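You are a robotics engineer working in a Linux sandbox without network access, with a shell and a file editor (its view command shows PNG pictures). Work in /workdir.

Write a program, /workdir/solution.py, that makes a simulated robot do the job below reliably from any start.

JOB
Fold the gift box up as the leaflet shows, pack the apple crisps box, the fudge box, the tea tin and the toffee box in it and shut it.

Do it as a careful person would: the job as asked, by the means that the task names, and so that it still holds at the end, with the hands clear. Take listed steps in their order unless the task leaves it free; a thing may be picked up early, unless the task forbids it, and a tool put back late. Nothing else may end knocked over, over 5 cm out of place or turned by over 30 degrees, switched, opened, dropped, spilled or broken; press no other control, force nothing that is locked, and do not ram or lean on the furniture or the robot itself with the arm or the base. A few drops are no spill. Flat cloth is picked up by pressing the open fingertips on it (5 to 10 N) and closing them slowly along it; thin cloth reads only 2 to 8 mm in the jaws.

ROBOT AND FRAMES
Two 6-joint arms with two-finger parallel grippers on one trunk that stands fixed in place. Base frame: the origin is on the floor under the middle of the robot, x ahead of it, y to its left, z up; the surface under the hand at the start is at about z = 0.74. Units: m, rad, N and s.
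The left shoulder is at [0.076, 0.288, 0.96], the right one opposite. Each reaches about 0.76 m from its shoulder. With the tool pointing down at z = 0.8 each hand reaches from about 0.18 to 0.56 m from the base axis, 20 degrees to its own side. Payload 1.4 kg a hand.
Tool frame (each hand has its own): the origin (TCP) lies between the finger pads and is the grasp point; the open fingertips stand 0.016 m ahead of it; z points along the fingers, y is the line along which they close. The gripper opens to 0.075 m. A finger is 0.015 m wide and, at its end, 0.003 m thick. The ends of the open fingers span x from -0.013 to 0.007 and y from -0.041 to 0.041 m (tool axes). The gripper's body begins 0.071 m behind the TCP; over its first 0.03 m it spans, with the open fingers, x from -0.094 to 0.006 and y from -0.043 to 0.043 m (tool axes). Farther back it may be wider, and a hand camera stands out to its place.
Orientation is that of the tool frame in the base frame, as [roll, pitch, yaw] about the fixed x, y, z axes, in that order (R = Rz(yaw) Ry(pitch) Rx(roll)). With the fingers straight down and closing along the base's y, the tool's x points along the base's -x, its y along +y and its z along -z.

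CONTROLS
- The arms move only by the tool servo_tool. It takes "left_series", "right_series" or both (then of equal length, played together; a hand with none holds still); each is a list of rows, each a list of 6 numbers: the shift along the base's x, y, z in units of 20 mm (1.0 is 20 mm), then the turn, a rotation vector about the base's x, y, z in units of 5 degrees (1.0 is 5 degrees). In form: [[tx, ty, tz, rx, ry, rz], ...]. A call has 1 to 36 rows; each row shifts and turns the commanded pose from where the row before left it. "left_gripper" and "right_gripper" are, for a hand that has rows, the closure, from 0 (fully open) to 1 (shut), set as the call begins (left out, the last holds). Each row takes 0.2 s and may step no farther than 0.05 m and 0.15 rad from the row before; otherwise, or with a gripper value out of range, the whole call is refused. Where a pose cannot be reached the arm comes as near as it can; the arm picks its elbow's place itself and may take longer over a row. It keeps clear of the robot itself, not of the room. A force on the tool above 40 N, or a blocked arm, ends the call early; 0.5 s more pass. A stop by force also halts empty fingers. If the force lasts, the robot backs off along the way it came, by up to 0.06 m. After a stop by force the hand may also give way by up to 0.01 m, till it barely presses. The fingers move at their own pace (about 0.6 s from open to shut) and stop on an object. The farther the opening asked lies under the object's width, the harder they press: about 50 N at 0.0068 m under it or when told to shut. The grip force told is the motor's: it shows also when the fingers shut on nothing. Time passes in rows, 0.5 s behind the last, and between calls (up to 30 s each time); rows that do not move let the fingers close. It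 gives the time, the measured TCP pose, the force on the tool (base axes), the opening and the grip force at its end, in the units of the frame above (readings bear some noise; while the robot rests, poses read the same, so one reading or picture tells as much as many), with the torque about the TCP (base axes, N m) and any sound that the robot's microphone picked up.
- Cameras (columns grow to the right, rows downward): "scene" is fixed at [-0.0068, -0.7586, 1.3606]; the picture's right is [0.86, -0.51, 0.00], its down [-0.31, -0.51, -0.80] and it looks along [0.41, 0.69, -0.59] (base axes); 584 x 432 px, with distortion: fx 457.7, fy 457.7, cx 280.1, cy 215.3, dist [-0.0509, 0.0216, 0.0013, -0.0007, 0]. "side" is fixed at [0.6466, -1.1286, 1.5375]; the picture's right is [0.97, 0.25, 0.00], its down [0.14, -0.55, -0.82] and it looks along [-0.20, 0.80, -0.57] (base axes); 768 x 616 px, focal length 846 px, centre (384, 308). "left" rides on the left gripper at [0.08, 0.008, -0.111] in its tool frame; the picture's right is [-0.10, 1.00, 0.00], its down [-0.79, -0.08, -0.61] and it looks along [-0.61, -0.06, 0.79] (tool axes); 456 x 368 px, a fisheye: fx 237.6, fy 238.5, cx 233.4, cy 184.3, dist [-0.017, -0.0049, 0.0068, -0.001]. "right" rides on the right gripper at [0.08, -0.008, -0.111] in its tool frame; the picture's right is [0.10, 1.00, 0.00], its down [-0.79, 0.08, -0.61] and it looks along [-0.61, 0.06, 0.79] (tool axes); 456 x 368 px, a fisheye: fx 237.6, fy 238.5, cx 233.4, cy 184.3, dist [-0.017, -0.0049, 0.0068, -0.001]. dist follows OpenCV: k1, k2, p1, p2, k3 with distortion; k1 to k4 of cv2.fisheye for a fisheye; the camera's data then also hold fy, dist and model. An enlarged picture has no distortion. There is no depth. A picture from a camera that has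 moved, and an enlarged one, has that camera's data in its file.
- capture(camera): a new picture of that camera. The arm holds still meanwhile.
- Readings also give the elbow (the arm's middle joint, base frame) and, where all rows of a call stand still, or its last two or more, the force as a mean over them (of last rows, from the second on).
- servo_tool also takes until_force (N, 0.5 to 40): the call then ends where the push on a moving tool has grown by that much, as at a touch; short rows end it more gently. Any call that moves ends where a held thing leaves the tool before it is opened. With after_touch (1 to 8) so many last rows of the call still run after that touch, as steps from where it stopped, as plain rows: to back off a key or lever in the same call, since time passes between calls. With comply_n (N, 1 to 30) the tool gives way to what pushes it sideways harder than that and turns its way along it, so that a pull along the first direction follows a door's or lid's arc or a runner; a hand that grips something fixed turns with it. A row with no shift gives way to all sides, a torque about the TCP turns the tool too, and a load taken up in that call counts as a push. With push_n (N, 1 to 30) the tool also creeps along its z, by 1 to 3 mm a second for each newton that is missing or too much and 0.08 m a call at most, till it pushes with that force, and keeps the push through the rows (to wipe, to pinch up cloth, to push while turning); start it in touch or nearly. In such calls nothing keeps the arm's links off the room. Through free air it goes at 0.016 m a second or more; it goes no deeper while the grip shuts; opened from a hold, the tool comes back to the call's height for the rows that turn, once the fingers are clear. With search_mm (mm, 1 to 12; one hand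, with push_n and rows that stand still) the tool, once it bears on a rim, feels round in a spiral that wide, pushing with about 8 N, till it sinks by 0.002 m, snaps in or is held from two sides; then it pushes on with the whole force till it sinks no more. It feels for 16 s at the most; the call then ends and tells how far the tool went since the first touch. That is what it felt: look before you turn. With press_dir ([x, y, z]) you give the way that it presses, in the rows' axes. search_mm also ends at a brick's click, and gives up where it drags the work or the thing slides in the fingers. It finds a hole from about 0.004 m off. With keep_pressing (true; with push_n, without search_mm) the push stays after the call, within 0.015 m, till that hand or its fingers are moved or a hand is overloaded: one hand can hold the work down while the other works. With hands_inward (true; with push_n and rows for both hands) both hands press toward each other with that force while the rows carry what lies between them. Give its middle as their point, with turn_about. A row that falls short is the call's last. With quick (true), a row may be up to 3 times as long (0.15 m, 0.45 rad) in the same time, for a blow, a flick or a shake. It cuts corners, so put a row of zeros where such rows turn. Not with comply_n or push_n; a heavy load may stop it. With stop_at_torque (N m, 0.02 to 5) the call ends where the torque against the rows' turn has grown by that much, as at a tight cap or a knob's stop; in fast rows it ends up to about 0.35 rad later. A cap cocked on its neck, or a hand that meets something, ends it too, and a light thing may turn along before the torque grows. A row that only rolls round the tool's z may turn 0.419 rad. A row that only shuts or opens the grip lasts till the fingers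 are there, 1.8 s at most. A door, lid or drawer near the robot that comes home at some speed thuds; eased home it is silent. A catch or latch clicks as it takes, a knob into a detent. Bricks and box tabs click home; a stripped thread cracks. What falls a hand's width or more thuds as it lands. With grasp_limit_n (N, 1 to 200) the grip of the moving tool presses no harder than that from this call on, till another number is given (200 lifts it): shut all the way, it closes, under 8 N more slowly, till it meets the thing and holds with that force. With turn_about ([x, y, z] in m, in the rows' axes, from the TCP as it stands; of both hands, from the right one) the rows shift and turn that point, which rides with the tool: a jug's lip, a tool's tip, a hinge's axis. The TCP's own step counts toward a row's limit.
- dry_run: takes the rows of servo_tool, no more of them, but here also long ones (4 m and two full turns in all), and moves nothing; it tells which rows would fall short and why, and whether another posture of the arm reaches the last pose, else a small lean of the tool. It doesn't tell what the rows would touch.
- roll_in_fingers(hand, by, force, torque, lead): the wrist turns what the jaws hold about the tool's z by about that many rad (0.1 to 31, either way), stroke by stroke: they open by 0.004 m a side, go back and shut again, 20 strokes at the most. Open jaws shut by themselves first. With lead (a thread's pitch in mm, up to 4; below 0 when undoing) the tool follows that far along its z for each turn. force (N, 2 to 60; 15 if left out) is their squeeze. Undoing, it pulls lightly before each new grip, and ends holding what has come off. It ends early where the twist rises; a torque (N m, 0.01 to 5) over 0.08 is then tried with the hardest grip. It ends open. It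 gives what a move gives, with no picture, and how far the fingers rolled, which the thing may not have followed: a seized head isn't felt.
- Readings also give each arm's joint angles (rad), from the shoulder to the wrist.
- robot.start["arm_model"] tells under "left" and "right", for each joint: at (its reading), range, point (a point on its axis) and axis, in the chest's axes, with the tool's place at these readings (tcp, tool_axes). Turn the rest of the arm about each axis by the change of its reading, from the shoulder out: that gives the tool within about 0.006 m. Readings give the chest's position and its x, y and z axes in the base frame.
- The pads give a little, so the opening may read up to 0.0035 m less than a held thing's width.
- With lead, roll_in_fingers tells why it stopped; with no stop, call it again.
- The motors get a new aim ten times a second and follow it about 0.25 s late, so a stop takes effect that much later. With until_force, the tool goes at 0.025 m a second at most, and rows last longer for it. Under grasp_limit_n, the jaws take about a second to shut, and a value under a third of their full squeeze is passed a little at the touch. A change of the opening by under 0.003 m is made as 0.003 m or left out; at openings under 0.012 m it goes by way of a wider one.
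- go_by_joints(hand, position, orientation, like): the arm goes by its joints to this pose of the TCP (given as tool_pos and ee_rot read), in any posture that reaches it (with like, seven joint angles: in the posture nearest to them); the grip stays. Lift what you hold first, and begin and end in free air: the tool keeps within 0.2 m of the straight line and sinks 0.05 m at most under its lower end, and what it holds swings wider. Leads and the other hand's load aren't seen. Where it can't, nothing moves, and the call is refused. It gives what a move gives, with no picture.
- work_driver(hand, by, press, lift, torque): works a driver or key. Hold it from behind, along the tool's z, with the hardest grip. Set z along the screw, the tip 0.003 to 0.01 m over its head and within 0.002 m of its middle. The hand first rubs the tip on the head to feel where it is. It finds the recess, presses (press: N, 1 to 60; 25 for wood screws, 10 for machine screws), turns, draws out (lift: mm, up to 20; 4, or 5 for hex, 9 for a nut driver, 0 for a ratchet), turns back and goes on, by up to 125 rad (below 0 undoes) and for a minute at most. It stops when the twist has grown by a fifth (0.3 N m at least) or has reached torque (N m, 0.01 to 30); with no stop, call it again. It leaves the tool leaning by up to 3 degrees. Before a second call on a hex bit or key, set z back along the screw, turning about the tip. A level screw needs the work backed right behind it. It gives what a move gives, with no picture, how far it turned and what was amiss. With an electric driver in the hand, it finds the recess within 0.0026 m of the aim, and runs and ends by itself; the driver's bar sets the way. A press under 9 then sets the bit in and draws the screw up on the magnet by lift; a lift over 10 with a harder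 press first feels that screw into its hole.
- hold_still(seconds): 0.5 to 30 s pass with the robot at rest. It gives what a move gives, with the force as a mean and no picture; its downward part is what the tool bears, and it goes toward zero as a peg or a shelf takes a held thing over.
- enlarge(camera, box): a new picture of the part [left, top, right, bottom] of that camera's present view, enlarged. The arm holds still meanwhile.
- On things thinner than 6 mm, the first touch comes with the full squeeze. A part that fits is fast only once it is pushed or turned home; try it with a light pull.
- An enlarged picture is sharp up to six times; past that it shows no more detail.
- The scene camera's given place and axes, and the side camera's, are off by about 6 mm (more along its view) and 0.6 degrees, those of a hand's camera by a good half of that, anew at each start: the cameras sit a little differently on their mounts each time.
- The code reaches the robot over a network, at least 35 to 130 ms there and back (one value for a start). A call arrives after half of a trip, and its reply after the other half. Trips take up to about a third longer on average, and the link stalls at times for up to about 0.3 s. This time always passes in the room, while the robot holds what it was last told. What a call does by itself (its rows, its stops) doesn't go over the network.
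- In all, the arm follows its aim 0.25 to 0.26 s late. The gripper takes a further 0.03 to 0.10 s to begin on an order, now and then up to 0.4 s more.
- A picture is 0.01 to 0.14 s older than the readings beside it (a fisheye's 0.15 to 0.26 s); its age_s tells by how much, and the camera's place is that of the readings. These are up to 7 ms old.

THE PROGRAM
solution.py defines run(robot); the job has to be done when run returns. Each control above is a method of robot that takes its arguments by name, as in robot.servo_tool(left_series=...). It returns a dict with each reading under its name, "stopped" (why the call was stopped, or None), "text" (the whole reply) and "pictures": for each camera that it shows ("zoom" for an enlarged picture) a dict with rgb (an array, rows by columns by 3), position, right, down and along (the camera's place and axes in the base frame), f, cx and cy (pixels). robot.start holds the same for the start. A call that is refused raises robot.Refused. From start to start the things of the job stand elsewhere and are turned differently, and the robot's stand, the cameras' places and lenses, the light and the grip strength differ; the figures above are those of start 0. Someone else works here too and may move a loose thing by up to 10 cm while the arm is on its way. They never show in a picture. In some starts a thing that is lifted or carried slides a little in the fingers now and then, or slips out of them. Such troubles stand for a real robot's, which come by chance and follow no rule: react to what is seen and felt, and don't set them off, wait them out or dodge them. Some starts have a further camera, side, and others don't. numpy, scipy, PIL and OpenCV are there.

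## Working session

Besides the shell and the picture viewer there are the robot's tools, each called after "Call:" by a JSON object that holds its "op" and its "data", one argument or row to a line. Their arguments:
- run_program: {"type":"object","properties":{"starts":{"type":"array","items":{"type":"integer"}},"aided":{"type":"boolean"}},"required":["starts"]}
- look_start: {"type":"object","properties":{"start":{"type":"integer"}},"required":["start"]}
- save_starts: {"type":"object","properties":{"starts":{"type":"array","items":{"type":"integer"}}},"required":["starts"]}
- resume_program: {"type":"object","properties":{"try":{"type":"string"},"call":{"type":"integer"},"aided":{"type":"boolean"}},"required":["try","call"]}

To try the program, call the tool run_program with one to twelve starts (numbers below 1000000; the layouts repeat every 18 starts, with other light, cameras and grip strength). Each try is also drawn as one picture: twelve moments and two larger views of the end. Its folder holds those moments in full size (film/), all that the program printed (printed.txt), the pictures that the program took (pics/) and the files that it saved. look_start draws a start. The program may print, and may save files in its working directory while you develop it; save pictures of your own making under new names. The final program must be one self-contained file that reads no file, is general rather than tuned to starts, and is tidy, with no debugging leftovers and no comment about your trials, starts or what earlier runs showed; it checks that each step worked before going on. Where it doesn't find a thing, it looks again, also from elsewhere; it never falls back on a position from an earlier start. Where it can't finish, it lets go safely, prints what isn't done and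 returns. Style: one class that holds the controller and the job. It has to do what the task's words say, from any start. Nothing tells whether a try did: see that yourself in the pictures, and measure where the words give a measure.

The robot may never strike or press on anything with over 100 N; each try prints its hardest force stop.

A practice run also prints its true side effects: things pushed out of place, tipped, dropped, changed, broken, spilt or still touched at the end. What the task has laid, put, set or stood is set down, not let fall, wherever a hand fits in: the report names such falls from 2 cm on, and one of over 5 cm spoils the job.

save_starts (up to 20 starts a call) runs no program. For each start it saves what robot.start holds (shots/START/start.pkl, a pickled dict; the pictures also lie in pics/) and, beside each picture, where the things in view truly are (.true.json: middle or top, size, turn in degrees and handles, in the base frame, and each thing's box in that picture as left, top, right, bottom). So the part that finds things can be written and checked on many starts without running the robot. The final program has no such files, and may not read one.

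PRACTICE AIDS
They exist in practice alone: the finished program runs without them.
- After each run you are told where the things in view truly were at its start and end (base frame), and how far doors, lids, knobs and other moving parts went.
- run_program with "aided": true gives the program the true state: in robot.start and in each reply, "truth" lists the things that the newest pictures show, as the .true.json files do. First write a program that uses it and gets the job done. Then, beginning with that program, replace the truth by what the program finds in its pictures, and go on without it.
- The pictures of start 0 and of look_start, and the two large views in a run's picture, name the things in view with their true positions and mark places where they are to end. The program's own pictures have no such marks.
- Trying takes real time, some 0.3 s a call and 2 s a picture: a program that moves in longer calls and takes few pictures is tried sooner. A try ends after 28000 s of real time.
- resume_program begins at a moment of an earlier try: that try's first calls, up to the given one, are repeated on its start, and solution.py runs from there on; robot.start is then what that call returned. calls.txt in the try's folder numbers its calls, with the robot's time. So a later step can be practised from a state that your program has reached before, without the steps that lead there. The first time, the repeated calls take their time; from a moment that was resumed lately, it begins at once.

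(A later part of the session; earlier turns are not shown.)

View /workdir/pics/m.png

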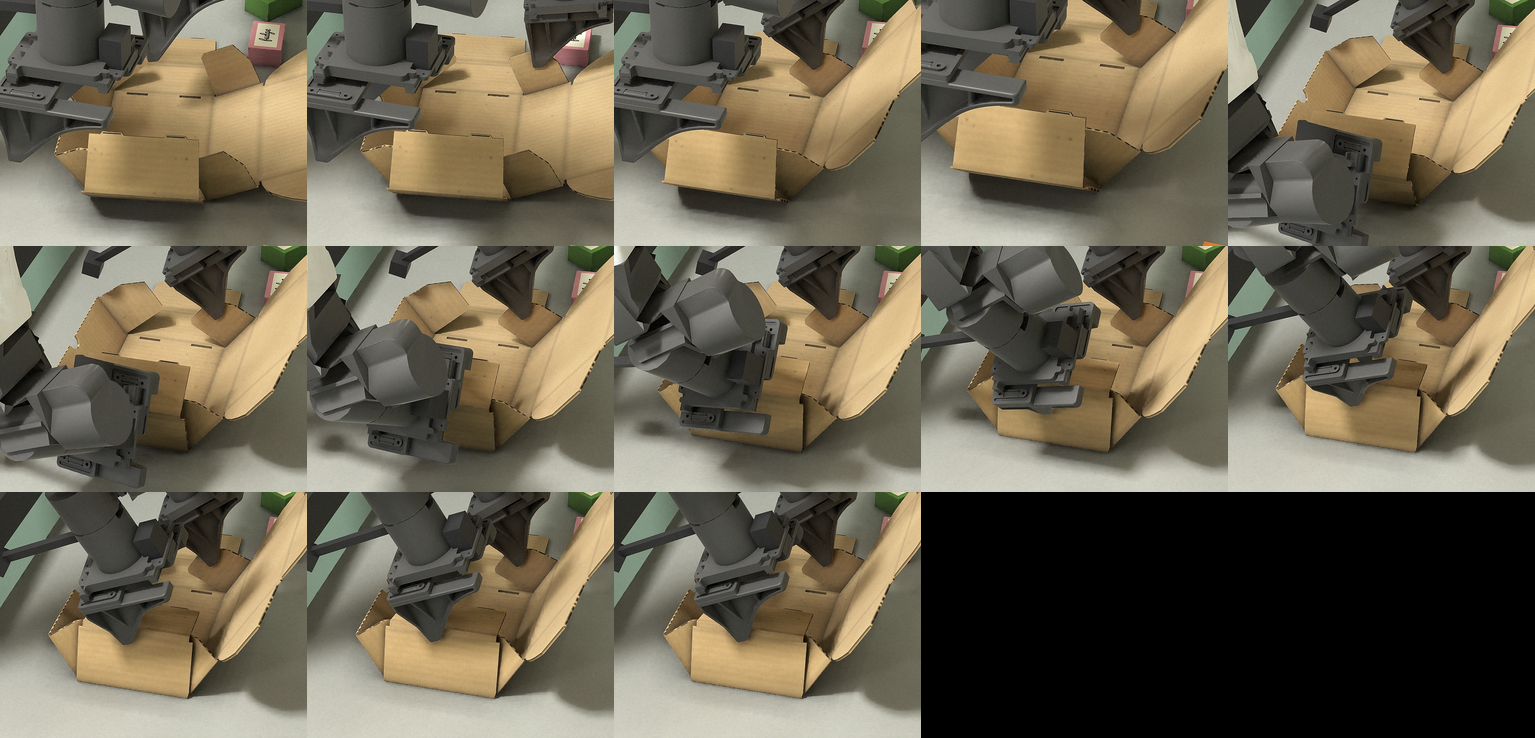

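```bash
cd /workdir
sed -n 1,200p dev/sim.py | cut -c1-330; cat dev/mock.py
```

```text
"""Own rough MuJoCo model of the cell, with the same call interface as the robot (development only)."""
import numpy as np, mujoco, cv2, copy
from scipy.spatial import ConvexHull
from scipy.spatial.transform import Rotation as Rot
from lib import Arm, rot, rvec, UP, rad, deg, unit, LO, HI
def S(v): return ' '.join('%.6f'%x for x in np.ravel(v))
def cyl(a,b,r,n=10):
    a=np.array(a,float);b=np.array(b,float);z=unit(b-a);x=unit(np.cross(z,[0.3,0.5,0.81]));y=np.cross(z,x)
    return [p+r*(x*np.cos(t)+y*np.sin(t)) for p in(a,b) for t in np.arange(n)*2*np.pi/n]
def blk(x,y,z): return [(a,b,c) for a in x for b in y for c in z]
def sym(p): return p+[(u,-v) for u,v in p[::-1]]
def panels():
    P={'base':(None,(0,0),None,sym([(-61.5,103),(61.5,103)])),
     'front wall':('base',(-61.5,0),(0,1,0),sym([(-63,100),(-123.5,100)])),
     'back wall':('base',(61.5,0),(0,-1,0),sym([(63,100),(124.7,100)])),
     'lid':('back wall',(124.7,0),(0,-1,0),sym([(126,92.5),(244.1,92.5)])),
     'lid flap':('lid',(244.1,0),(0,-1,0),sym([(245.5,87),(280,87),(294,81),(300,67)]))}
    for n,g in(('left',1),('right',-1)):
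        m=lambda p,k=1:[(u*k,v*g) for u,v in p]; ax=(g,0,0)
        ear=[(65,101),(121.5,101),(120,133),(105.5,156.5),(68,156.5),(65,153)]
        P[n+' back ear']=('back wall',(93,100*g),ax,m(ear)); P[n+' front ear']=('front wall',(-93,100*g),ax,m(ear,-1))
        P[n+' outer wall']=('base',(0,103*g),ax,m([(-62.5,104.5),(62.5,104.5),(62.5,166.3),(-62.5,166.3)]))
        P[n+' wall top']=(n+' outer wall',(0,166.3*g),ax,m([(-58,166.8),(58,166.8),(58,172.6),(-58,172.6)]))
        P[n+' inner wall']=(n+' wall top',(0,173.1*g),ax,m([(-58,173.1),(58,173.1),(55.7,233.5),(-55.7,233.5)]))
        P[n+' lid wing']=('lid',(180,92.5*g),ax,m([(127,93),(130,104),(138,118),(155,133),(178,146),(218,146),(235.5,93)]))
    return P
ITEMS={'apple crisps box':((70,44,30),(.2,.5,.1)),'fudge box':((68,42,26),(.9,.6,.7)),'tea tin':((62,44,32),(.2,.3,.7)),'toffee box':((66,40,24),(.9,.5,.1))}
class Refused(Exception): pass
class Sim:
    Refused=Refused
    def __init__(s,box=(0.342,-0.112,15.6),items=((.467,.264,56),(.469,.147,85),(.338,-.477,-158),(.572,-.274,176)),k=1.45,keep=0.6,y0=12,err=None,mu=1.0,lat=None):
        s.keep=keep;s.y0=rad(y0);s.meshes=[];s.arm={h:Arm(h) for h in('left','right')}; s.err=err or {}
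        def G(pts,col,extra=''):
            s.meshes.append(np.array(pts,float)/1000); return f'<geom type="mesh" mesh="m{len(s.meshes)-1}" rgba="{S(col)} 1" {extra}/>'
        X='';A='';E=''
        for h,a in s.arm.items():
            D=(.3,.3,.33) if h=='left' else (.42,.33,.3);W=(.9,.9,.9);c='contype="%d" conaffinity="%d"'%((2,5) if h=='left' else (4,3))
            def B(i,pos,ax,m,arm,dm,fr): return f'<body name="{h}{i}" pos="{S(pos)}" gravcomp="1"><inertial pos="0 0 .08" mass="{m}" diaginertia=".002 .002 .001"/><joint name="{h}{i}" axis="{ax}" armature="{arm}" damping="{dm}" frictionloss="{fr}"/>'
            t=lambda p:np.array(p,float)+[44.4,0,166]
            X+=B(0,a.base+np.array(s.err.get(h,(0,0,0)))/1000,'0 0 1',.3,.03,5,.3)+B(1,(.02,0,0),'0 1 0',1,.03,5,.3)+G(cyl((0,0,0),(0,0,264),35),W,c)
            X+=B(2,(0,0,.264),'0 1 0',.8,.03,5,.3)+G(cyl((-50,0,15),(0,0,252),32),W,c)+B(3,(0,0,.2523),'0 1 0',.4,.004,.8,.05)+G(cyl((0,-35,0),(0,35,0),32),D,c)
            X+=G(cyl((-28,0,74),(-90,0,74),30),D,c)+G(blk((-90,0),(-25,25),(0,60)),D,c)+B(4,(0,0,.074),'1 0 0',.3,.004,.8,.05)+B(5,(0,0,0),'0 0 1',.5,.004,.6,.05)
            X+=G(t(cyl((-44,0,-89),(-44,0,-190),30)),D,c)+G(t(blk((-94,6),(-43,43),(-89,-69))),D,c)+G(t(blk((62,102),(-26,26),(-140,-100))),D,c)+G(t(blk((-20,70),(-10,10),(-135,-120))),D,c)
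            for g in(1,-1):
                X+=f'<body name="{h}f{g}" gravcomp="1"><inertial pos="0.04 0 .14" mass=".05" diaginertia="1e-5 1e-5 1e-5"/><joint name="{h}f{g}" type="slide" axis="0 {g} 0" range="0 0.0375" armature=".3" damping="60" solreflimit="0.003 1"/>'
                sec=[(16,-7,2.7),(-14,-33,7.5),(-35,-52,15),(-57,-95,24.5),(-67,-95,24.5)]
                for p,q in zip(sec[:-1],sec[1:]):
                    X+=G(t([(x,y*g,z) for z,x0,th in(p,q) for x in(x0,7) for y in(0,th)]),np.array(D)*.6,c+f' friction="{mu} 0.005 0.0001" priority="1" condim="4"')
                X+='</body>'
            X+='</body>'*6
            for i in range(6): A+=f'<position joint="{h}{i}" kp="{Arm.K[i]}"/>'
            A+=f'<position name="{h}g" joint="{h}f1" kp="29000" forcerange="-100 100"/>'; E+=f'<joint joint1="{h}f1" joint2="{h}f-1" solref="0.003 1"/>'
        s.P=panels()
        def body(n):
            par,hp,ax,poly=s.P[n]; poly=np.array(poly,float)
            col=np.array([.75,.58,.36])*(1 if 'ear' not in n and 'wing' not in n and 'inner' not in n else .85)
            if par is None: x=f'<body name="{n}" pos="{box[0]} {box[1]} 0.7415" euler="0 0 {box[2]}"><freejoint name="box"/>'
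            else:
                w=np.ptp(poly[:,0 if ax[0] else 1])/1000; kk=k*w
                x=f'<body name="{n}" pos="{S(np.r_[np.subtract(hp,s.P[par][1]),0]/1000)}"><joint name="{n}" axis="{S(ax)}" stiffness="{kk}" damping="{kk*0.04}" armature="0.00002"/>'
            x+=G([(u-hp[0],v-hp[1],z) for u,v in poly for z in(-1.5,1.5)],col,'density="170" friction="0.5 0.002 0.0001"')
            return x+''.join(body(c) for c in s.P if s.P[c][0]==n)+'</body>'
        X+=body('base')
        for (n,(sz,col)),p in zip(ITEMS.items(),items):
            X+=f'<body name="{n}" pos="{p[0]} {p[1]} {0.74+sz[2]/2000}" euler="0 0 {p[2]}"><freejoint name="{n}"/>'+G(blk(*[(-a/2,a/2) for a in sz]),col,'mass="0.06" friction="0.5"')+'</body>'
        X+='<geom name="table" type="plane" pos="0.6 0 0.74" size="0.5 0.9 0.0001" rgba=".7 .7 .68 1" friction="0.5"/>'
        X+='<body name="plate">'+G(blk((-100,168),(-430,430),(810,830)),(.15,.15,.17))+'</body>'
        X+=f'<body name="leaflet" pos="{box[0]} {box[1]} 0.74" euler="0 0 {box[2]}">'+G([(320+d+e,v,d*1.28) for d in(0,180) for e in(0,3) for v in(-210,210)],(.9,.9,.85))+'</body>'
        M=''.join(f'<mesh name="m{i}" vertex="{S(v)}"/>' for i,v in enumerate(s.meshes))
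        xml=f'<mujoco><option timestep="0.001" integrator="implicitfast" cone="elliptic" impratio="10" noslip_iterations="2"><flag multiccd="enable"/></option><default><geom solref="0.004 1" solimp="0.95 0.99 0.001"/></default><asset>{M}</asset><worldbody>{X}</worldbody><equality>{E}</equality><actuator>{A}</actuator></mujoco>'
        s.m=m=mujoco.MjModel.from_xml_string(xml); s.d=d=mujoco.MjData(m)
        s.q={h:[m.joint(f'{h}{i}').qposadr[0] for i in range(6)] for h in s.arm}; s.u={'left':0,'right':7}
        s.J=[n for n in s.P if n!='base']; s.ja=np.array([m.joint(n).qposadr[0] for n in s.J]); s.hi=np.zeros(len(s.J)); s.lo=np.zeros(len(s.J))
        s.cmd={}; s.locked=set(); s.hits={}; s.frames=[]; s.film=None; s.nextf=0; s.view=dict(az=-60,el=35,size=0.5); s.verbose=True
        for h,p in(('left',(.3221,.0779,.9559)),('right',(.3253,-.2236,1.0066))):
            s.cmd[h]=(np.array(p),np.diag([-1.,1,-1])); q=s.arm[h].ik(*s.cmd[h])[0]; d.qpos[s.q[h]]=q; d.ctrl[s.u[h]:s.u[h]+7]=[*q,.0375]
            for g in(1,-1): d.joint(f'{h}f{g}').qpos=.0375
        s.gap={h:.0375 for h in s.arm}; mujoco.mj_forward(m,d); s.start=s.read(); s.hull=None
    def state(s): return copy.deepcopy(dict(d=s.d,spring=s.m.qpos_spring.copy(),fr=s.m.actuator_forcerange.copy(),**{k:getattr(s,k) for k in('cmd','locked','hi','lo','gap')}))
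    def restore(s,st):
        st=copy.deepcopy(st); s.m.qpos_spring[:]=st.pop('spring'); s.m.actuator_forcerange[:]=st.pop('fr'); s.__dict__.update(st); mujoco.mj_forward(s.m,s.d); s.start=s.read(); s.nextf=s.d.time
    def angles(s): return {n:round(float(deg(a)),1) for n,a in zip(s.J,s.d.qpos[s.ja])}
    def sets(s): return {n:round(float(deg(a)),1) for n,a in zip(s.J,s.m.qpos_spring[s.ja])}
    def truth(s):
        out=[dict(name='gift box '+n,now=a) for n,a in s.angles().items()]
        for n,b in [('gift box','base')]+[(n,n) for n in ITEMS]:
            R=s.d.body(b).xmat.reshape(3,3); out.append(dict(name=n,centre=np.round(s.d.body(b).xpos,4).tolist(),yaw=round(deg(np.arctan2(R[1,0],R[0,0]))-(90 if b=='base' else 0),1),tilt=round(deg(np.arccos(min(1,R[2,2]))),1)))
        return out
    def read(s,stopped=None):
        r=dict(clock=round(s.d.time,2),stopped=stopped,text='',pictures={},truth=s.truth())
        for h,a in s.arm.items():
            q=s.d.qpos[s.q[h]]; p,R=a.fk(q); tau=Arm.K*(s.d.ctrl[s.u[h]:s.u[h]+6]-q); w=-np.linalg.solve(a.jac(q,np.zeros(3)).T,tau)
            r.update({h+'_tool_pos':p,h+'_ee_rot':Rot.from_matrix(R).as_euler('xyz'),h+'_wrist_force':w[:3],h+'_torque':w[3:],h+'_opening':2*s.d.joint(h+'f1').qpos[0],h+'_grip_force':max(0,-s.d.actuator_force[s.u[h]+6]/2)})
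        return r
    def tick(s):
        m,d=s.m,s.d
        for h in s.arm: i=s.u[h]+6; d.ctrl[i]+=np.clip(s.gap[h]-d.ctrl[i],-.00125,.00125)
        mujoco.mj_step(m,d,20)
        a=d.qpos[s.ja]; st=m.qpos_spring[s.ja]; yl=s.y0+(1/s.keep-1)*np.abs(st)
        m.qpos_spring[s.ja]=st+s.keep*(np.maximum(0,a-st-yl)+np.minimum(0,a-st+yl))
        for n,g in(('left',1),('right',-1)):
            b=d.body(n+' inner wall'); p=b.xpos+b.xmat.reshape(3,3)@[0,g*.0604,0]; B=d.body('base'); l=B.xmat.reshape(3,3).T@(p-B.xpos)
            if n not in s.locked and l[2]<.006 and .094<l[1]*g<.1:
                s.locked.add(n); s.verbose and print('  [sim] latch',n,round(d.time,1))
            for j in(' outer wall',' wall top',' inner wall'):
                J=m.joint(n+j); d.qfrc_applied[J.dofadr[0]]=0
                if n in s.locked: m.qpos_spring[J.qposadr[0]]=np.pi/2
                m.jnt_stiffness[J.id]=6 if n in s.locked else m.dof_damping[J.dofadr[0]]/0.04
        f=np.zeros(6)
        for i,c in enumerate(d.contact):
            nm=sorted(m.body(m.geom_bodyid[g]).name for g in c.geom); arm=[n[:-1] in('left','right') for n in nm]; fing=[n.startswith(('leftf','rightf')) for n in nm]
            if any(arm) or all(fing) or 'plate' in nm or 'leaflet' in nm or (any(n in ITEMS for n in nm) and 'world' not in nm and 'base' not in nm and not any(fing)):
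                mujoco.mj_contactForce(m,d,i,f); k=tuple(nm); o=s.hits.get(k,(round(d.time,1),0)); s.hits[k]=(o[0],round(max(o[1],f[0]),1))
        if s.film and d.time>=s.nextf: s.nextf=d.time+s.film; s.shot()
    def servo_tool(s,left_series=None,right_series=None,left_gripper=None,right_gripper=None,grasp_limit_n=None,quick=False,**kw):
        rows={h:v for h,v in(('left',left_series),('right',right_series)) if v is not None}; Q={}
        for h,g in(('left',left_gripper),('right',right_gripper)):
            if g is not None: s.gap[h]=.0375*(1-g)-(0.004 if g>=1 else 0)
        for h,v in rows.items():
            if grasp_limit_n: f=min(100,2*grasp_limit_n); s.m.actuator_forcerange[s.u[h]+6]=[-f,100]
            assert 1<=len(v)<=36; p,R=s.cmd[h]; Q[h]=[s.arm[h].ik(p,R)[0]]
            for r in v:
                r=np.array(r); dp=r[:3]*.02; dr=rad(r[3:]*5)
                if np.linalg.norm(dp)>.05*(1+2*quick) or np.linalg.norm(dr)>.15*(1+2*quick): raise Refused(f'row too long {h} {r}')
                for _ in range(2):
                    p=p+dp/2; R=Rot.from_rotvec(dr/2).as_matrix()@R; q,mg=s.arm[h].ik(p,R); Q[h].append(q)
                    if mg<0: s.hits[('limit',h)]=(round(s.d.time,1),np.round(q,2).tolist())
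            s.cmd[h]=(p,R); n=len(Q[h])
        for k in range(1,(n-1)*5+1+25):
            for h in rows:
                t=min(k/5,n-1); i=min(int(t),n-2); s.d.ctrl[s.u[h]:s.u[h]+6]=Q[h][i]+(Q[h][i+1]-Q[h][i])*(t-i)
            s.tick()
        return s.read()
    def hold_still(s,seconds):
        for _ in range(int(seconds*50)): s.tick()
        return s.read()
    def shot(s,**kw): s.frames.append(s.render(**{**s.view,**kw}))
    def render(s,az=-60,el=35,size=0.5,at=(0,0,.05),W=320,H=260):
        m,d=s.m,s.d
        if s.hull is None:
            s.hull=[]
                i=m.geom_dataid[g]; v=m.mesh_vert[m.mesh_vertadr[i]:][:m.mesh_vertnum[i]] if i>=0 else np.array(blk(*[(-a,a) for a in m.geom_size[g]]))
                h=ConvexHull(v); s.hull.append((v,h.simplices,h.equations[:,:3]))
        B=d.body('base'); Rb=B.xmat.reshape(3,3); Rb=rot(UP,np.arctan2(Rb[1,0],Rb[0,0])); c=B.xpos+Rb@at
        e=Rb@[np.cos(rad(az))*np.cos(rad(el)),np.sin(rad(az))*np.cos(rad(el)),np.sin(rad(el))]; r=unit(np.cross(UP,e)); C=np.array([r,np.cross(r,e),e]); sc=W/size
        im=np.full((H,W,3),255,np.uint8); Z=np.full((H,W),-1e9); ID=np.zeros((H,W),np.int32)
        for g,(v,T,N) in enumerate(s.hull):
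            if m.body(m.geom_bodyid[g]).name in ('left1','right1','plate'): continue
            R=C@d.geom_xmat[g].reshape(3,3); p=(v@R.T+C@(d.geom_xpos[g]-c))*sc+[W/2,H/2,0]; n=N@R.T
            for t,nn in zip(T,n):
                if nn[2]<0.01: continue
                q=p[t]; x0,y0=np.maximum(0,q[:,:2].min(0).astype(int)); x1,y1=np.minimum([W,H],q[:,:2].max(0).astype(int)+2)
                if x1<=x0 or y1<=y0: continue
                mk=np.zeros((y1-y0,x1-x0),np.uint8); cv2.fillConvexPoly(mk,np.int32((q[:,:2]-[x0,y0])*16),1,shift=4)
                yy,xx=np.ogrid[y0:y1,x0:x1]; z=np.clip(q[0,2]-(nn[0]*(xx-q[0,0])+nn[1]*(yy-q[0,1]))/nn[2],q[:,2].min(),q[:,2].max()); k=(mk>0)&(z>Z[y0:y1,x0:x1])
                Z[y0:y1,x0:x1][k]=z[k]; ID[y0:y1,x0:x1][k]=m.geom_bodyid[g]; im[y0:y1,x0:x1][k]=np.clip(255*m.geom_rgba[g,:3]*(0.55+0.55*max(0,nn@[-.3,-.6,.74])),0,255)
        edge=(ID!=np.roll(ID,1,0))|(ID!=np.roll(ID,1,1)); im[edge]=im[edge]//2
        cv2.putText(im,'%.1f'%d.time,(3,14),0,0.5,(255,0,0),1); return im
    def save(s,cols=4,out='/workdir/pics/m.png'):
        F=s.frames+[s.frames[0]*0]*(-len(s.frames)%cols); cv2.imwrite(out,np.vstack([np.hstack(F[i:i+cols]) for i in range(0,len(F),cols)])[...,::-1])
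    def capture(s,camera): return dict(s.read(),pictures={camera:dict(rgb=np.zeros((10,10,3)),position=np.zeros(3),along=np.ones(3),right=np.ones(3),down=np.ones(3),f=1,cx=5,cy=5)})
    def enlarge(s,camera,box): s.shot(); return s.capture('zoom')
    def preset(s,**sets):
        for n,a in sets.items():
            for k in([n] if n in s.J else ['left '+n,'right '+n]): i=s.m.joint(k).qposadr[0]; s.d.qpos[i]=s.m.qpos_spring[i]=rad(a)
        mujoco.mj_forward(s.m,s.d); s.hold_still(1); s.start=s.read()
    def show(s,tag=''):
        A=s.angles(); b=s.truth()[16]; ab=lambda n:''.join(w[0] for w in n.split()) if n!='lid' else n
        print('%.1f'%s.d.time,tag,' '.join(f'{ab(n)}={a:.0f}' for n,a in A.items() if abs(a)>2),'| box',np.round(np.array(b['centre'][:2])*1000).tolist(),round(b['yaw']+90,1),b['tilt'])
FAR=((.6,.5,0),(.5,.5,0),(.6,-.5,0),(.5,-.5,0))
import sys,time,pickle; sys.path.insert(0,'/workdir/dev')
from sim import *
from lib import *
CMD={}
exec(open('/workdir/dev/job.py').read())
def keep(r,s,name): pickle.dump((r.state(),s.cmd),open(f'/tmp/{name}.st','wb'))
def load(r,s,name):
    st,s.cmd=pickle.load(open(f'/tmp/{name}.st','rb')); r.restore(st); s.r=r.start; s.reframe()
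```

```bash
cd /workdir && cat dev/job.py
```

```text
def sin(a): return np.sin(rad(a))
def cos(a): return np.cos(rad(a))
MID=np.array([0,0,16.]); OTHER={'left':'right','right':'left'}; SIDE={'left':1,'right':-1}
def tilt(body,back=0,side=0):
    """body side toward azimuth body; top leaned toward the lid by back, then toward +v by side (deg)"""
    return rot([1,0,0],rad(-side))@rot([0,1,0],rad(back))@down(rad(body))
def pad(R,toward,gap=75):
    """tip of the finger that lies toward a direction"""
    return np.array([0,np.sign(R[:,1]@toward)*gap/2,16])
class Job(Base):
    def resume(s,x,y,yaw):
        s.frame(x,y,rad(yaw)); s.note(s.robot.start)
        for h,(p,R) in CMD.items(): s.cmd[h]=s.arm[h].true(np.array(p),np.array(R))
        s.log.append(dict(r=dict(clock=s.r['clock']),cmd={h:s.arm[h].read(*s.cmd[h]) for h in s.arm}))
    def look(s,tag='',at=(0,0,30),size=0.35):
        if type(s.robot).__name__=='Sim': s.robot.show(tag); s.robot.shot(); return
        s.zoom('side',s.o+s.Q@np.array(at,float)/1000,size); b=s.T['gift box']; ab=lambda n:''.join(w[0] for w in n.split()) if n!='lid' else n
        print(s.r['clock'],tag,' '.join(f"{ab(k)}={t['now']:.0f}" for k,t in s.T.items() if 'now' in t and t['clock']==s.r['clock'] and abs(t['now'])>2),'| box',b['centre'],b['yaw']+90,b['tilt'])
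    def reframe(s):
        if type(s.robot).__name__=='Sim': s.note(s.robot.read())
        else: s.zoom('side',s.o,0.3)
        b=s.T['gift box']; s.frame(*b['centre'][:2],rad(b['yaw']+90))
    def above(s,h,tip,R,at=MID,clear=60,grip=None):
        p,Rw=s.pose(tip,R,at); a=s.cmd[h]; b=(p+UP*clear/1000,Rw); path=[]
        if a[0][2]<b[0][2]: a=(np.r_[a[0][:2],b[0][2]],a[1]); path+=s.line(s.cmd[h],a,0.03)
        c=(np.r_[b[0][:2],a[0][2]],Rw); path+=s.sweep(h,a,c)
        if c[0][2]>b[0][2]: path+=s.line(c,b,0.03)
        s.play({h:path},{} if grip is None else {h:grip})
    def away(s,h,up=60):
        g=SIDE[h]; a=s.cmd[h]; b=(np.r_[a[0][:2],max(a[0][2],min(0.93,a[0][2]+up/1000))],a[1]); s.play({h:s.line(a,b)+s.sweep(h,b,(np.array([0.33,0.33*g,0.93]),down(0)))})
    def hold(s,h,tip,R,F=(0,0,-15),clear=90):
        s.above(h,tip,R,grip=1,clear=clear); s.via(h,[s.pose(np.add(tip,[0,0,10]),R)]+[s.pose(tip,R)]*2+[s.push(h,tip,R,F)]*3,step=0.015,grasp_limit_n=200)
    def unhold(s,h,tip,R,up=90):
        s.via(h,[s.pose(tip,R)]*2+[s.pose(np.add(tip,[0,0,up]),R)],step=0.015)
    def hold_wall(s,h,a0=44,press=15,a1=92,l0=0,l1=None,N=200):
        """pinch the back ear, raise the back wall by it and press it on the base"""
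        g=SIDE[h]
        def at(a): return np.array([61.5+38*cos(a)-37*sin(a),100*g,1.5+38*sin(a)+37*cos(a)])
        def R(a): return tilt(0,back=l0-(a-a0) if l1 is None else max(l1,l0-(a-a0)),side=-g*1.5*(a-a0)/(a1-a0))
        s.above(h,at(a0),R(a0),grip=0.45); s.via(h,[s.pose(at(a0),R(a0))]*3); s.grip(h,1,n=6,grasp_limit_n=N); s.look('pinched')
        s.play({h:[s.push(h,at(a),R(a),[0,0,-min(4,(a-a0)/4) if press else 0]) for a in np.linspace(a0,a1,int(a1-a0)//3)]+[s.push(h,at(a1),R(a1),[0,0,-f]) for f in np.linspace(5,press,6) if press]}); s.look('held')
        s.ear=(at,R)
    def drop_wall(s,h,a1,a2):
        at,R=s.ear; s.via(h,[s.pose(at(a),R(a)) for a in np.linspace(a1,a2,8)]); s.grip(h,0.5); s.via(h,[s.pose(at(a2)+70*UP-R(a2)[:,2]*20,R(a2))],step=0.02)
    def drag(s,x,y,yaw):
        H={h:(np.array([0,72*g,4]),tilt(0,back=-12,side=10*g)) for h,g in SIDE.items()}
        for h in H: s.above(h,*H[h],grip=1,clear=90)
        s.play({h:s.line(s.cmd[h],s.pose(*H[h]))+[s.pose(*H[h])]+[s.push(h,*H[h],[0,0,-4])]*2 for h in H})
        a=np.array([*s.o[:2],s.yaw]); b=np.array([x,y,rad(yaw)]); n=int(np.linalg.norm((b-a)*[1,1,.1])/0.008)+2; paths={h:[] for h in H}; last=None
        for t in np.linspace(0,1,n):
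            s.frame(*(a+(b-a)*t))
            for h in H:
                w=(b-a)[2]*np.cross(UP,s.Q@H[h][0]/1000)+np.r_[(b-a)[:2],0]; paths[h].append(s.push(h,*H[h],s.Q.T@unit(w)*2-4*UP))
        s.play(paths); s.play({h:[s.pose(*H[h])]*2+s.line(s.pose(*H[h]),s.pose(H[h][0]+90*UP,H[h][1])) for h in H})
    def front_ear(s,h,top=150):
        g=SIDE[h]; P=lambda a,z=38:np.array([-61.5+30*sin(a),g*(100+30*cos(a)),z]); R=lambda a:tilt(g*(90-max(a,6)))
        s.above(h,P(0)-[14,0,0],R(0),grip=0.1); s.via(h,[s.pose(P(0)-[14,0,0],R(0))]*2); s.via(h,[s.pose(P(0)-[d,0,0],R(0)) for d in(12,8,4,0,0,0,0)],grip=1,grasp_limit_n=25)
        s.via(h,[s.pose(P(a),R(a)) for a in range(5,top+1,5)]+[s.pose(P(top),R(top))]*2); s.look('ear')
        s.via(h,[s.pose(P(a),R(a)) for a in range(top,84,-6)]); s.grip(h,0.65,n=2); s.via(h,[s.pose(P(85,90),R(85))],step=0.02); s.look('ear')
    def crease(s,h,hinge,out,length,top,R,r=42,N=5,gap=11,k=1,jaw=45):
        """lift a flat panel by the friction of one pad on its edge and fold it over to the angle top"""
        out=np.array(out,float); at=pad(R,out,jaw); P=lambda a,r:np.r_[hinge,0]+r*(out*cos(a)+UP*sin(a)); F=lambda a,n,t:-n*(out*cos(a)+UP*sin(a))+t*(UP*cos(a)-out*sin(a))
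        s.above(h,P(0,length+gap)+2*UP,R,at,grip=1-jaw/75)
        s.via(h,[s.pose(P(0,length+gap)+2*UP,R,at)]+[s.push(h,P(0,length+gap),R,-6*UP,at)]*2+[s.push(h,P(0,length+1),R,-3*UP,at)]*2+[s.push(h,P(0,length),R,-3.5*UP-n*out,at) for n in(N/3,N*2/3,N,N)],step=0.015); s.tell('edge',h,at)
        s.via(h,[s.push(h,P(a,length),R,F(a,N-1,1.5),at) for a in range(0,57,4)],step=0.006); s.look('up')
        s.via(h,[s.pose(P(55,length)+8*out,R,at),s.pose(P(30,length+20),R,at),s.pose(P(3,length+14),R,at),s.pose(P(5,length),R,at)],step=0.012)
        s.via(h,[s.push(h,P(a,r+(length-r)*max(0,1-a/45)),R,F(a,0,k*(0.5+a/80)),at) for a in np.arange(10,top+1,5)]+[s.push(h,P(top,r),R,F(top,0,k*(0.5+top/80)),at)]*3,step=0.008); s.look('over')
        s.via(h,[s.pose(P(a,r+6)+5*out,R,at) for a in np.arange(top,60,-10)]+[s.pose(P(40,length+30),R,at)]); s.look('free')
    def roll_side(s,h):
        g=SIDE[h]; U=-10; R=lambda l:tilt(0,back=-25,side=l*g); P=lambda w,z:[U,w*g,z]; F=lambda w,z:[0,w*g,z]; at=lambda gap:pad(R(0),[0,-g,0],gap)
        s.above(h,P(165,76),R(60),at(62),grip=1-62/75); s.via(h,[s.pose(P(165,76),R(60),at(62))])
        way=[(136,76,60,0,0),(115,78,60,-1,0),(98,78,60,-1.5,0),(82,76,52,-2,0),(68,68,40,-2,-1)]
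        path=[s.push(h,P(w,z),R(l),F(fw,fz),at(62)) for w,z,l,fw,fz in way]
        for k in range(1,5): s.via(h,path[k-(k==1):k+1],step=0.008); s.look('roll')
        for gap,w,z,l,fw,fz in((48,66,52,28,-2,-3),(34,73,39,15,-2,-3),(22,84,32,5,-2,-3),(12,94,28,0,-2,-2)):
            s.via(h,[s.push(h,P(w,z),R(l),F(fw,fz),at(gap))]*2,grip=1-gap/75); s.look('close')
        s.grip(h,1); s.look('shut')
    def back_ears(s):
        for h,g in SIDE.items():
            o=OTHER[h]; H=([85,-42*g,4],tilt(0,back=-10,side=-16*g)); s.hold(o,*H)
            s.crease(h,[87,100*g],[0,g,0],57,158,tilt(0,back=-8,side=9*g)); s.away(h); s.unhold(o,*H); s.reframe()
    def raise_back(s):
        H=([-5,55,4],tilt(-80,side=25)); s.hold('left',*H); s.hold_wall('right',0,0,55,0); s.drop_wall('right',55,25); s.hold_wall('right',22,0,84,10); s.drop_wall('right',84,42); s.unhold('left',*H); s.look('raised'); s.reframe()
    def front(s):
        H=([28,55,4],tilt(0,side=18)); s.away('right'); s.hold('left',*H,F=(0,0,-22))
        s.crease('right',[-61.5,-65],[-1,0,0],62.5,160,tilt(90,back=-9,side=-2),r=46,k=3,N=6); s.front_ear('right'); s.away('right'); s.unhold('left',*H); s.away('left'); s.reframe()
        H=([20,-62,4],tilt(0,side=-22)); s.hold('right',*H); s.front_ear('left'); s.away('left'); s.unhold('right',*H); s.reframe()
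    def crease_side(s,h,back):
        g=SIDE[h]; o=OTHER[h]; H=([-10,-45*g,4],tilt(0,back=back,side=-18*g)); s.away(h); s.hold(o,*H,F=(0,0,-20))
        s.crease(h,[-8,171*g],[0,g,0],62.5,145,tilt(0,back=back,side=9*g)); s.crease(h,[-12,103*g],[0,g,0],69,85,tilt(0,back=back,side=15*g),r=45,gap=25,k=1.7,jaw=75); s.away(h); s.unhold(o,*H); s.reframe()
    def push2(s,h,tip,R,at,loads):
        A=s.arm[h]; q=A.ik(*s.pose(tip,R,at))[0]
        return A.fk(q+sum(A.jac(q,np.array(a)/1000)[:3].T@(s.Q@np.array(F,float)) for F,a in loads)/A.K)
    def pry(s,h,edge,out,body,top=32,N=12,press=22,back=0,side=0):
        """one fingertip anchors the blank beyond the crease, the other squeezes the panel's edge and the hand rocks it up"""
        out=np.array(out,float); ax=np.cross(out,UP); R=lambda a:rot(ax,rad(a))@tilt(body,back,side); far=lambda w:pad(R(0),-out,w); near=lambda w:pad(R(0),out,w)
        P=np.r_[edge,3]-70*out; w=70
        s.above(h,P,R(-2.3),far(75),grip=0)
        s.via(h,[s.pose(P+5*UP,R(-2.3),far(75))]+[s.push2(h,P,R(-2.3),far(75),[(-f*UP,far(75)),(-5*UP,near(75))]) for f in(5,12,press,press)],step=0.015); s.tell('down',h,near(75))
        s.play({h:[s.push2(h,P,R(-2.3),far(w),[(-press*UP,far(w)),(-4*UP,near(w))])]*6},{h:1},grasp_limit_n=N); print('open',s.r[h+'_opening']); s.look('grip',P+40*out,0.15)
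        for a0,a1 in((-2,top/2),(top/2,top)):
            s.via(h,[s.push2(h,P,R(a),far(w),[(-press*UP,far(w)),(2*UP,near(w))]) for a in np.linspace(a0,a1,6)]); print('open',s.r[h+'_opening']); s.look('pry',P+40*out,0.15)
        s.grip(h,0,n=2); s.via(h,[s.pose(P+2*UP,R(top),far(75)),s.pose(P+60*UP,R(top),far(75))],step=0.02); s.look('free',P+40*out,0.15)
    def fold(s,h,hinge,out,length,top,R,r=42,M=1.0,jaw=45,gap=10,z0=1.5):
        """push a panel that stands off the table over to the angle top with one pad; M: its force at the edge as it starts to yield"""
        out=np.array(out,float); at=pad(R,out,jaw); H=np.r_[hinge,z0]; P=lambda a,r:H+r*(out*cos(a)+UP*sin(a))
        def F(a,k=1):
            t=k*M*length/r*(0.55+max(a,12)/27); b=max(a,50); return t*(UP*cos(b)-out*sin(b))*(1.3 if a<50 else 1)
        rr=lambda a:r+(length-4-r)*max(0,1-a/45)
        s.above(h,P(0,length+gap),R,at,grip=1-jaw/75)
        s.via(h,[s.pose(P(0,length+gap),R,at)]+[s.push(h,P(0,length+gap),R,-2*UP,at)]*2+[s.push(h,P(0,length),R,-1*UP,at)]+[s.push(h,P(a,rr(a)),R,F(a),at) for a in range(0,61,5)],step=0.012); s.tell('60',h,at); s.look('up')
        s.via(h,[s.push(h,P(a,r),R,F(a),at) for a in np.arange(65,top+1,5)]+[s.push(h,P(top,r),R,F(top),at)],step=0.012); k=1
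        for _ in range(4):
            d=s.tip(h,at)-H; a=deg(np.arctan2(d[2],d@out))%360; print('   at',round(a),round(np.hypot(d[2],d@out)),np.round(s.Q.T@s.force(h),1))
            if a>top-4: break
            k+=min(0.4,(top-a)/40); s.via(h,[s.push(h,P(top,r),R,F(top,k),at)]*2)
        s.look('over')
        s.via(h,[s.push(h,P(a,r+4),R,F(a,max(0,(a-top/2)/(top/2))),at) for a in np.arange(top,70,-10)]+[s.pose(P(60,r+15),R,at),s.pose(P(45,length+35),R,at)],step=0.015); s.look('free')
    def dry(s,paths):
        n=max(len(v) for v in paths.values()); a={}
        for h,v in paths.items():
            p,R=s.arm[h].read(*s.cmd[h]); rows=[]
            for b in list(v)+[v[-1]]*(n-len(v)):
                p1,R1=s.arm[h].read(*s.arm[h].tame(*b)); rows.append([float(x) for x in np.r_[(p1-p)/0.02,deg(rvec(R1@R.T))/5]]); p,R=p1,R1
            a[h+'_series']=rows
        return s.robot.dry_run(**a)['text']
    def steer(s,h,way,k=1,grip=None,tries=1,tol=4):
        """way: (tip, orientation, point of the tool, expected force); the force is scaled until the tip gets to the end"""
        for i in range(tries):
            s.via(h,[s.push(h,p,R,k*np.array(F),at) for p,R,at,F in way+way[-1:]],step=0.015,grip=grip); way=way[-1:]; p,R,at,F=way[0]
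            q,Q=s.push(h,p,R,F,at); D=s.Q.T@(q+Q@at/1000-s.o)*1000-p; lag=(p-s.tip(h,at))@unit(F)
            k=float(np.clip(k+lag/(D@unit(F)),0.6*k,1.5*k)); print('   steer',np.round(p),s.tip(h,at),'lag %.1f k %.2f'%(lag,k),np.round(s.Q.T@s.force(h),1))
            if lag<tol: break
        return k
    def fold_way(s,hinge,out,length,R,M,w,jaw):
        out=np.array(out,float); r=length/62; T=np.array([(0,64,0),(15,59,1),(30,52,12),(46,39,22),(62,25,32),(81,6,42),(100,-8,46),(120,-23,40),(140,-35,30),(160,-43,16),(170,-45,8)])
        x,z=(np.interp(w,T[:,0],T[:,i])*r for i in(1,2)); t=M*(0.55+w/27)*np.interp(w,[0,15,30,62,81,100],[0,1.5,1.7,1.1,1.1,1.33]); b=np.interp(w,[0,81,100,180],[78,81,100,180])
        return np.r_[hinge,1.5]+x*out+z*UP,R,pad(R,out,jaw),t*(UP*cos(b)-out*sin(b))
    def fold(s,h,hinge,out,length,top,R,M=1.0,R2=None):
        out=np.array(out,float); R2=R if R2 is None else R2; at=pad(R,out,50); P=np.r_[hinge,0]+(length+10)*out; W=lambda a,b,R,jaw:[s.fold_way(hinge,out,length,R,M,w,jaw) for w in np.linspace(a,b,int(abs(b-a)/7)+2)]
        s.above(h,P,R,at,grip=1-50/75); s.via(h,[s.pose(P+UP,R,at)]+[s.push(h,P,R,-2*UP,at)]*2,step=0.015)
        k=s.steer(h,W(10,46,R,50)); k=s.steer(h,W(53,81,R,50),k,tries=2,tol=10); s.look('up')
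        if top>120: k=s.steer(h,W(88,120,R2,26),k,grip=1-26/75,tries=2,tol=10)
        k=s.steer(h,W(min(127,top),top,R2,26),k,tries=3); s.look('over')
        s.via(h,[s.push(h,p,R,F*k*f,at) for (p,R,at,F),f in zip(W(top,75,R2,26)[::2],np.r_[np.linspace(1,0,5),[0]*9])]+[s.pose(np.r_[hinge,length+15]+25*out,R,pad(R,out,26))],step=0.02); s.look('free')
    def pry(s,h,edge,out,body,top=30,N=15,span=73,side=0,again=False):
        out=np.array(out,float); ax=np.cross(out,UP); R=lambda a:rot(ax,rad(a))@tilt(body,0,side); far=lambda w:pad(R(0),-out,w); near=lambda w:pad(R(0),out,w)
        P=np.r_[edge,3]-span*out; L=lambda a,w,f,n:s.push2(h,P,R(a),far(w),[(-f*UP,far(w)),(-n*UP,near(w))]); w=span-2
        s.above(h,P,R(-2.3),far(75),grip=0,clear=30)
        s.via(h,[s.pose(P+5*UP,R(-2.3),far(75))]+[L(-2.3,75,13*f,12*f) for f in(.2,.5,1,1)],step=0.015); s.tell('down',h,near(75))
        s.play({h:[L(-2.3,w,13,12)]*3},{h:1},grasp_limit_n=N); print('open',s.r[h+'_opening'],s.r[h+'_grip_force'])
        if not top: return P,R,far
        s.via(h,[L(a,w,21,-1) for a in np.linspace(-2,top,int(top/4)+2)]); print('open',s.r[h+'_opening']); s.look('pry',P+40*out,0.2)
        s.grip(h,0,n=1); s.via(h,[s.pose(P+2*UP,R(top),far(75)),s.pose(P+40*UP,R(top),far(75))],step=0.02); s.look('free',P+40*out,0.2)
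    def turn_wall(s,h,hinge,out,R0,r,a0,a1,M,side=0,press=4):
        """turn a pinched panel about its crease"""
        out=np.array(out,float); ax=np.cross(out,UP); A=s.arm[h]; path=[]
        for w in np.linspace(a0,a1,int(abs(a1-a0)/4)+2):
            R=rot(ax,rad(w-90))@R0(w); P=np.r_[hinge,1.5]+r*(out*cos(w)+UP*sin(w)); q=A.ik(*s.pose(P,R))[0]; J=A.jac(q,MID/1000)
            path.append(A.fk(q+(J[:3].T@(-press*UP)+J[3:].T@(s.Q@ax)*M(w))/A.K))
        s.via(h,path+path[-1:],step=0.015)
```

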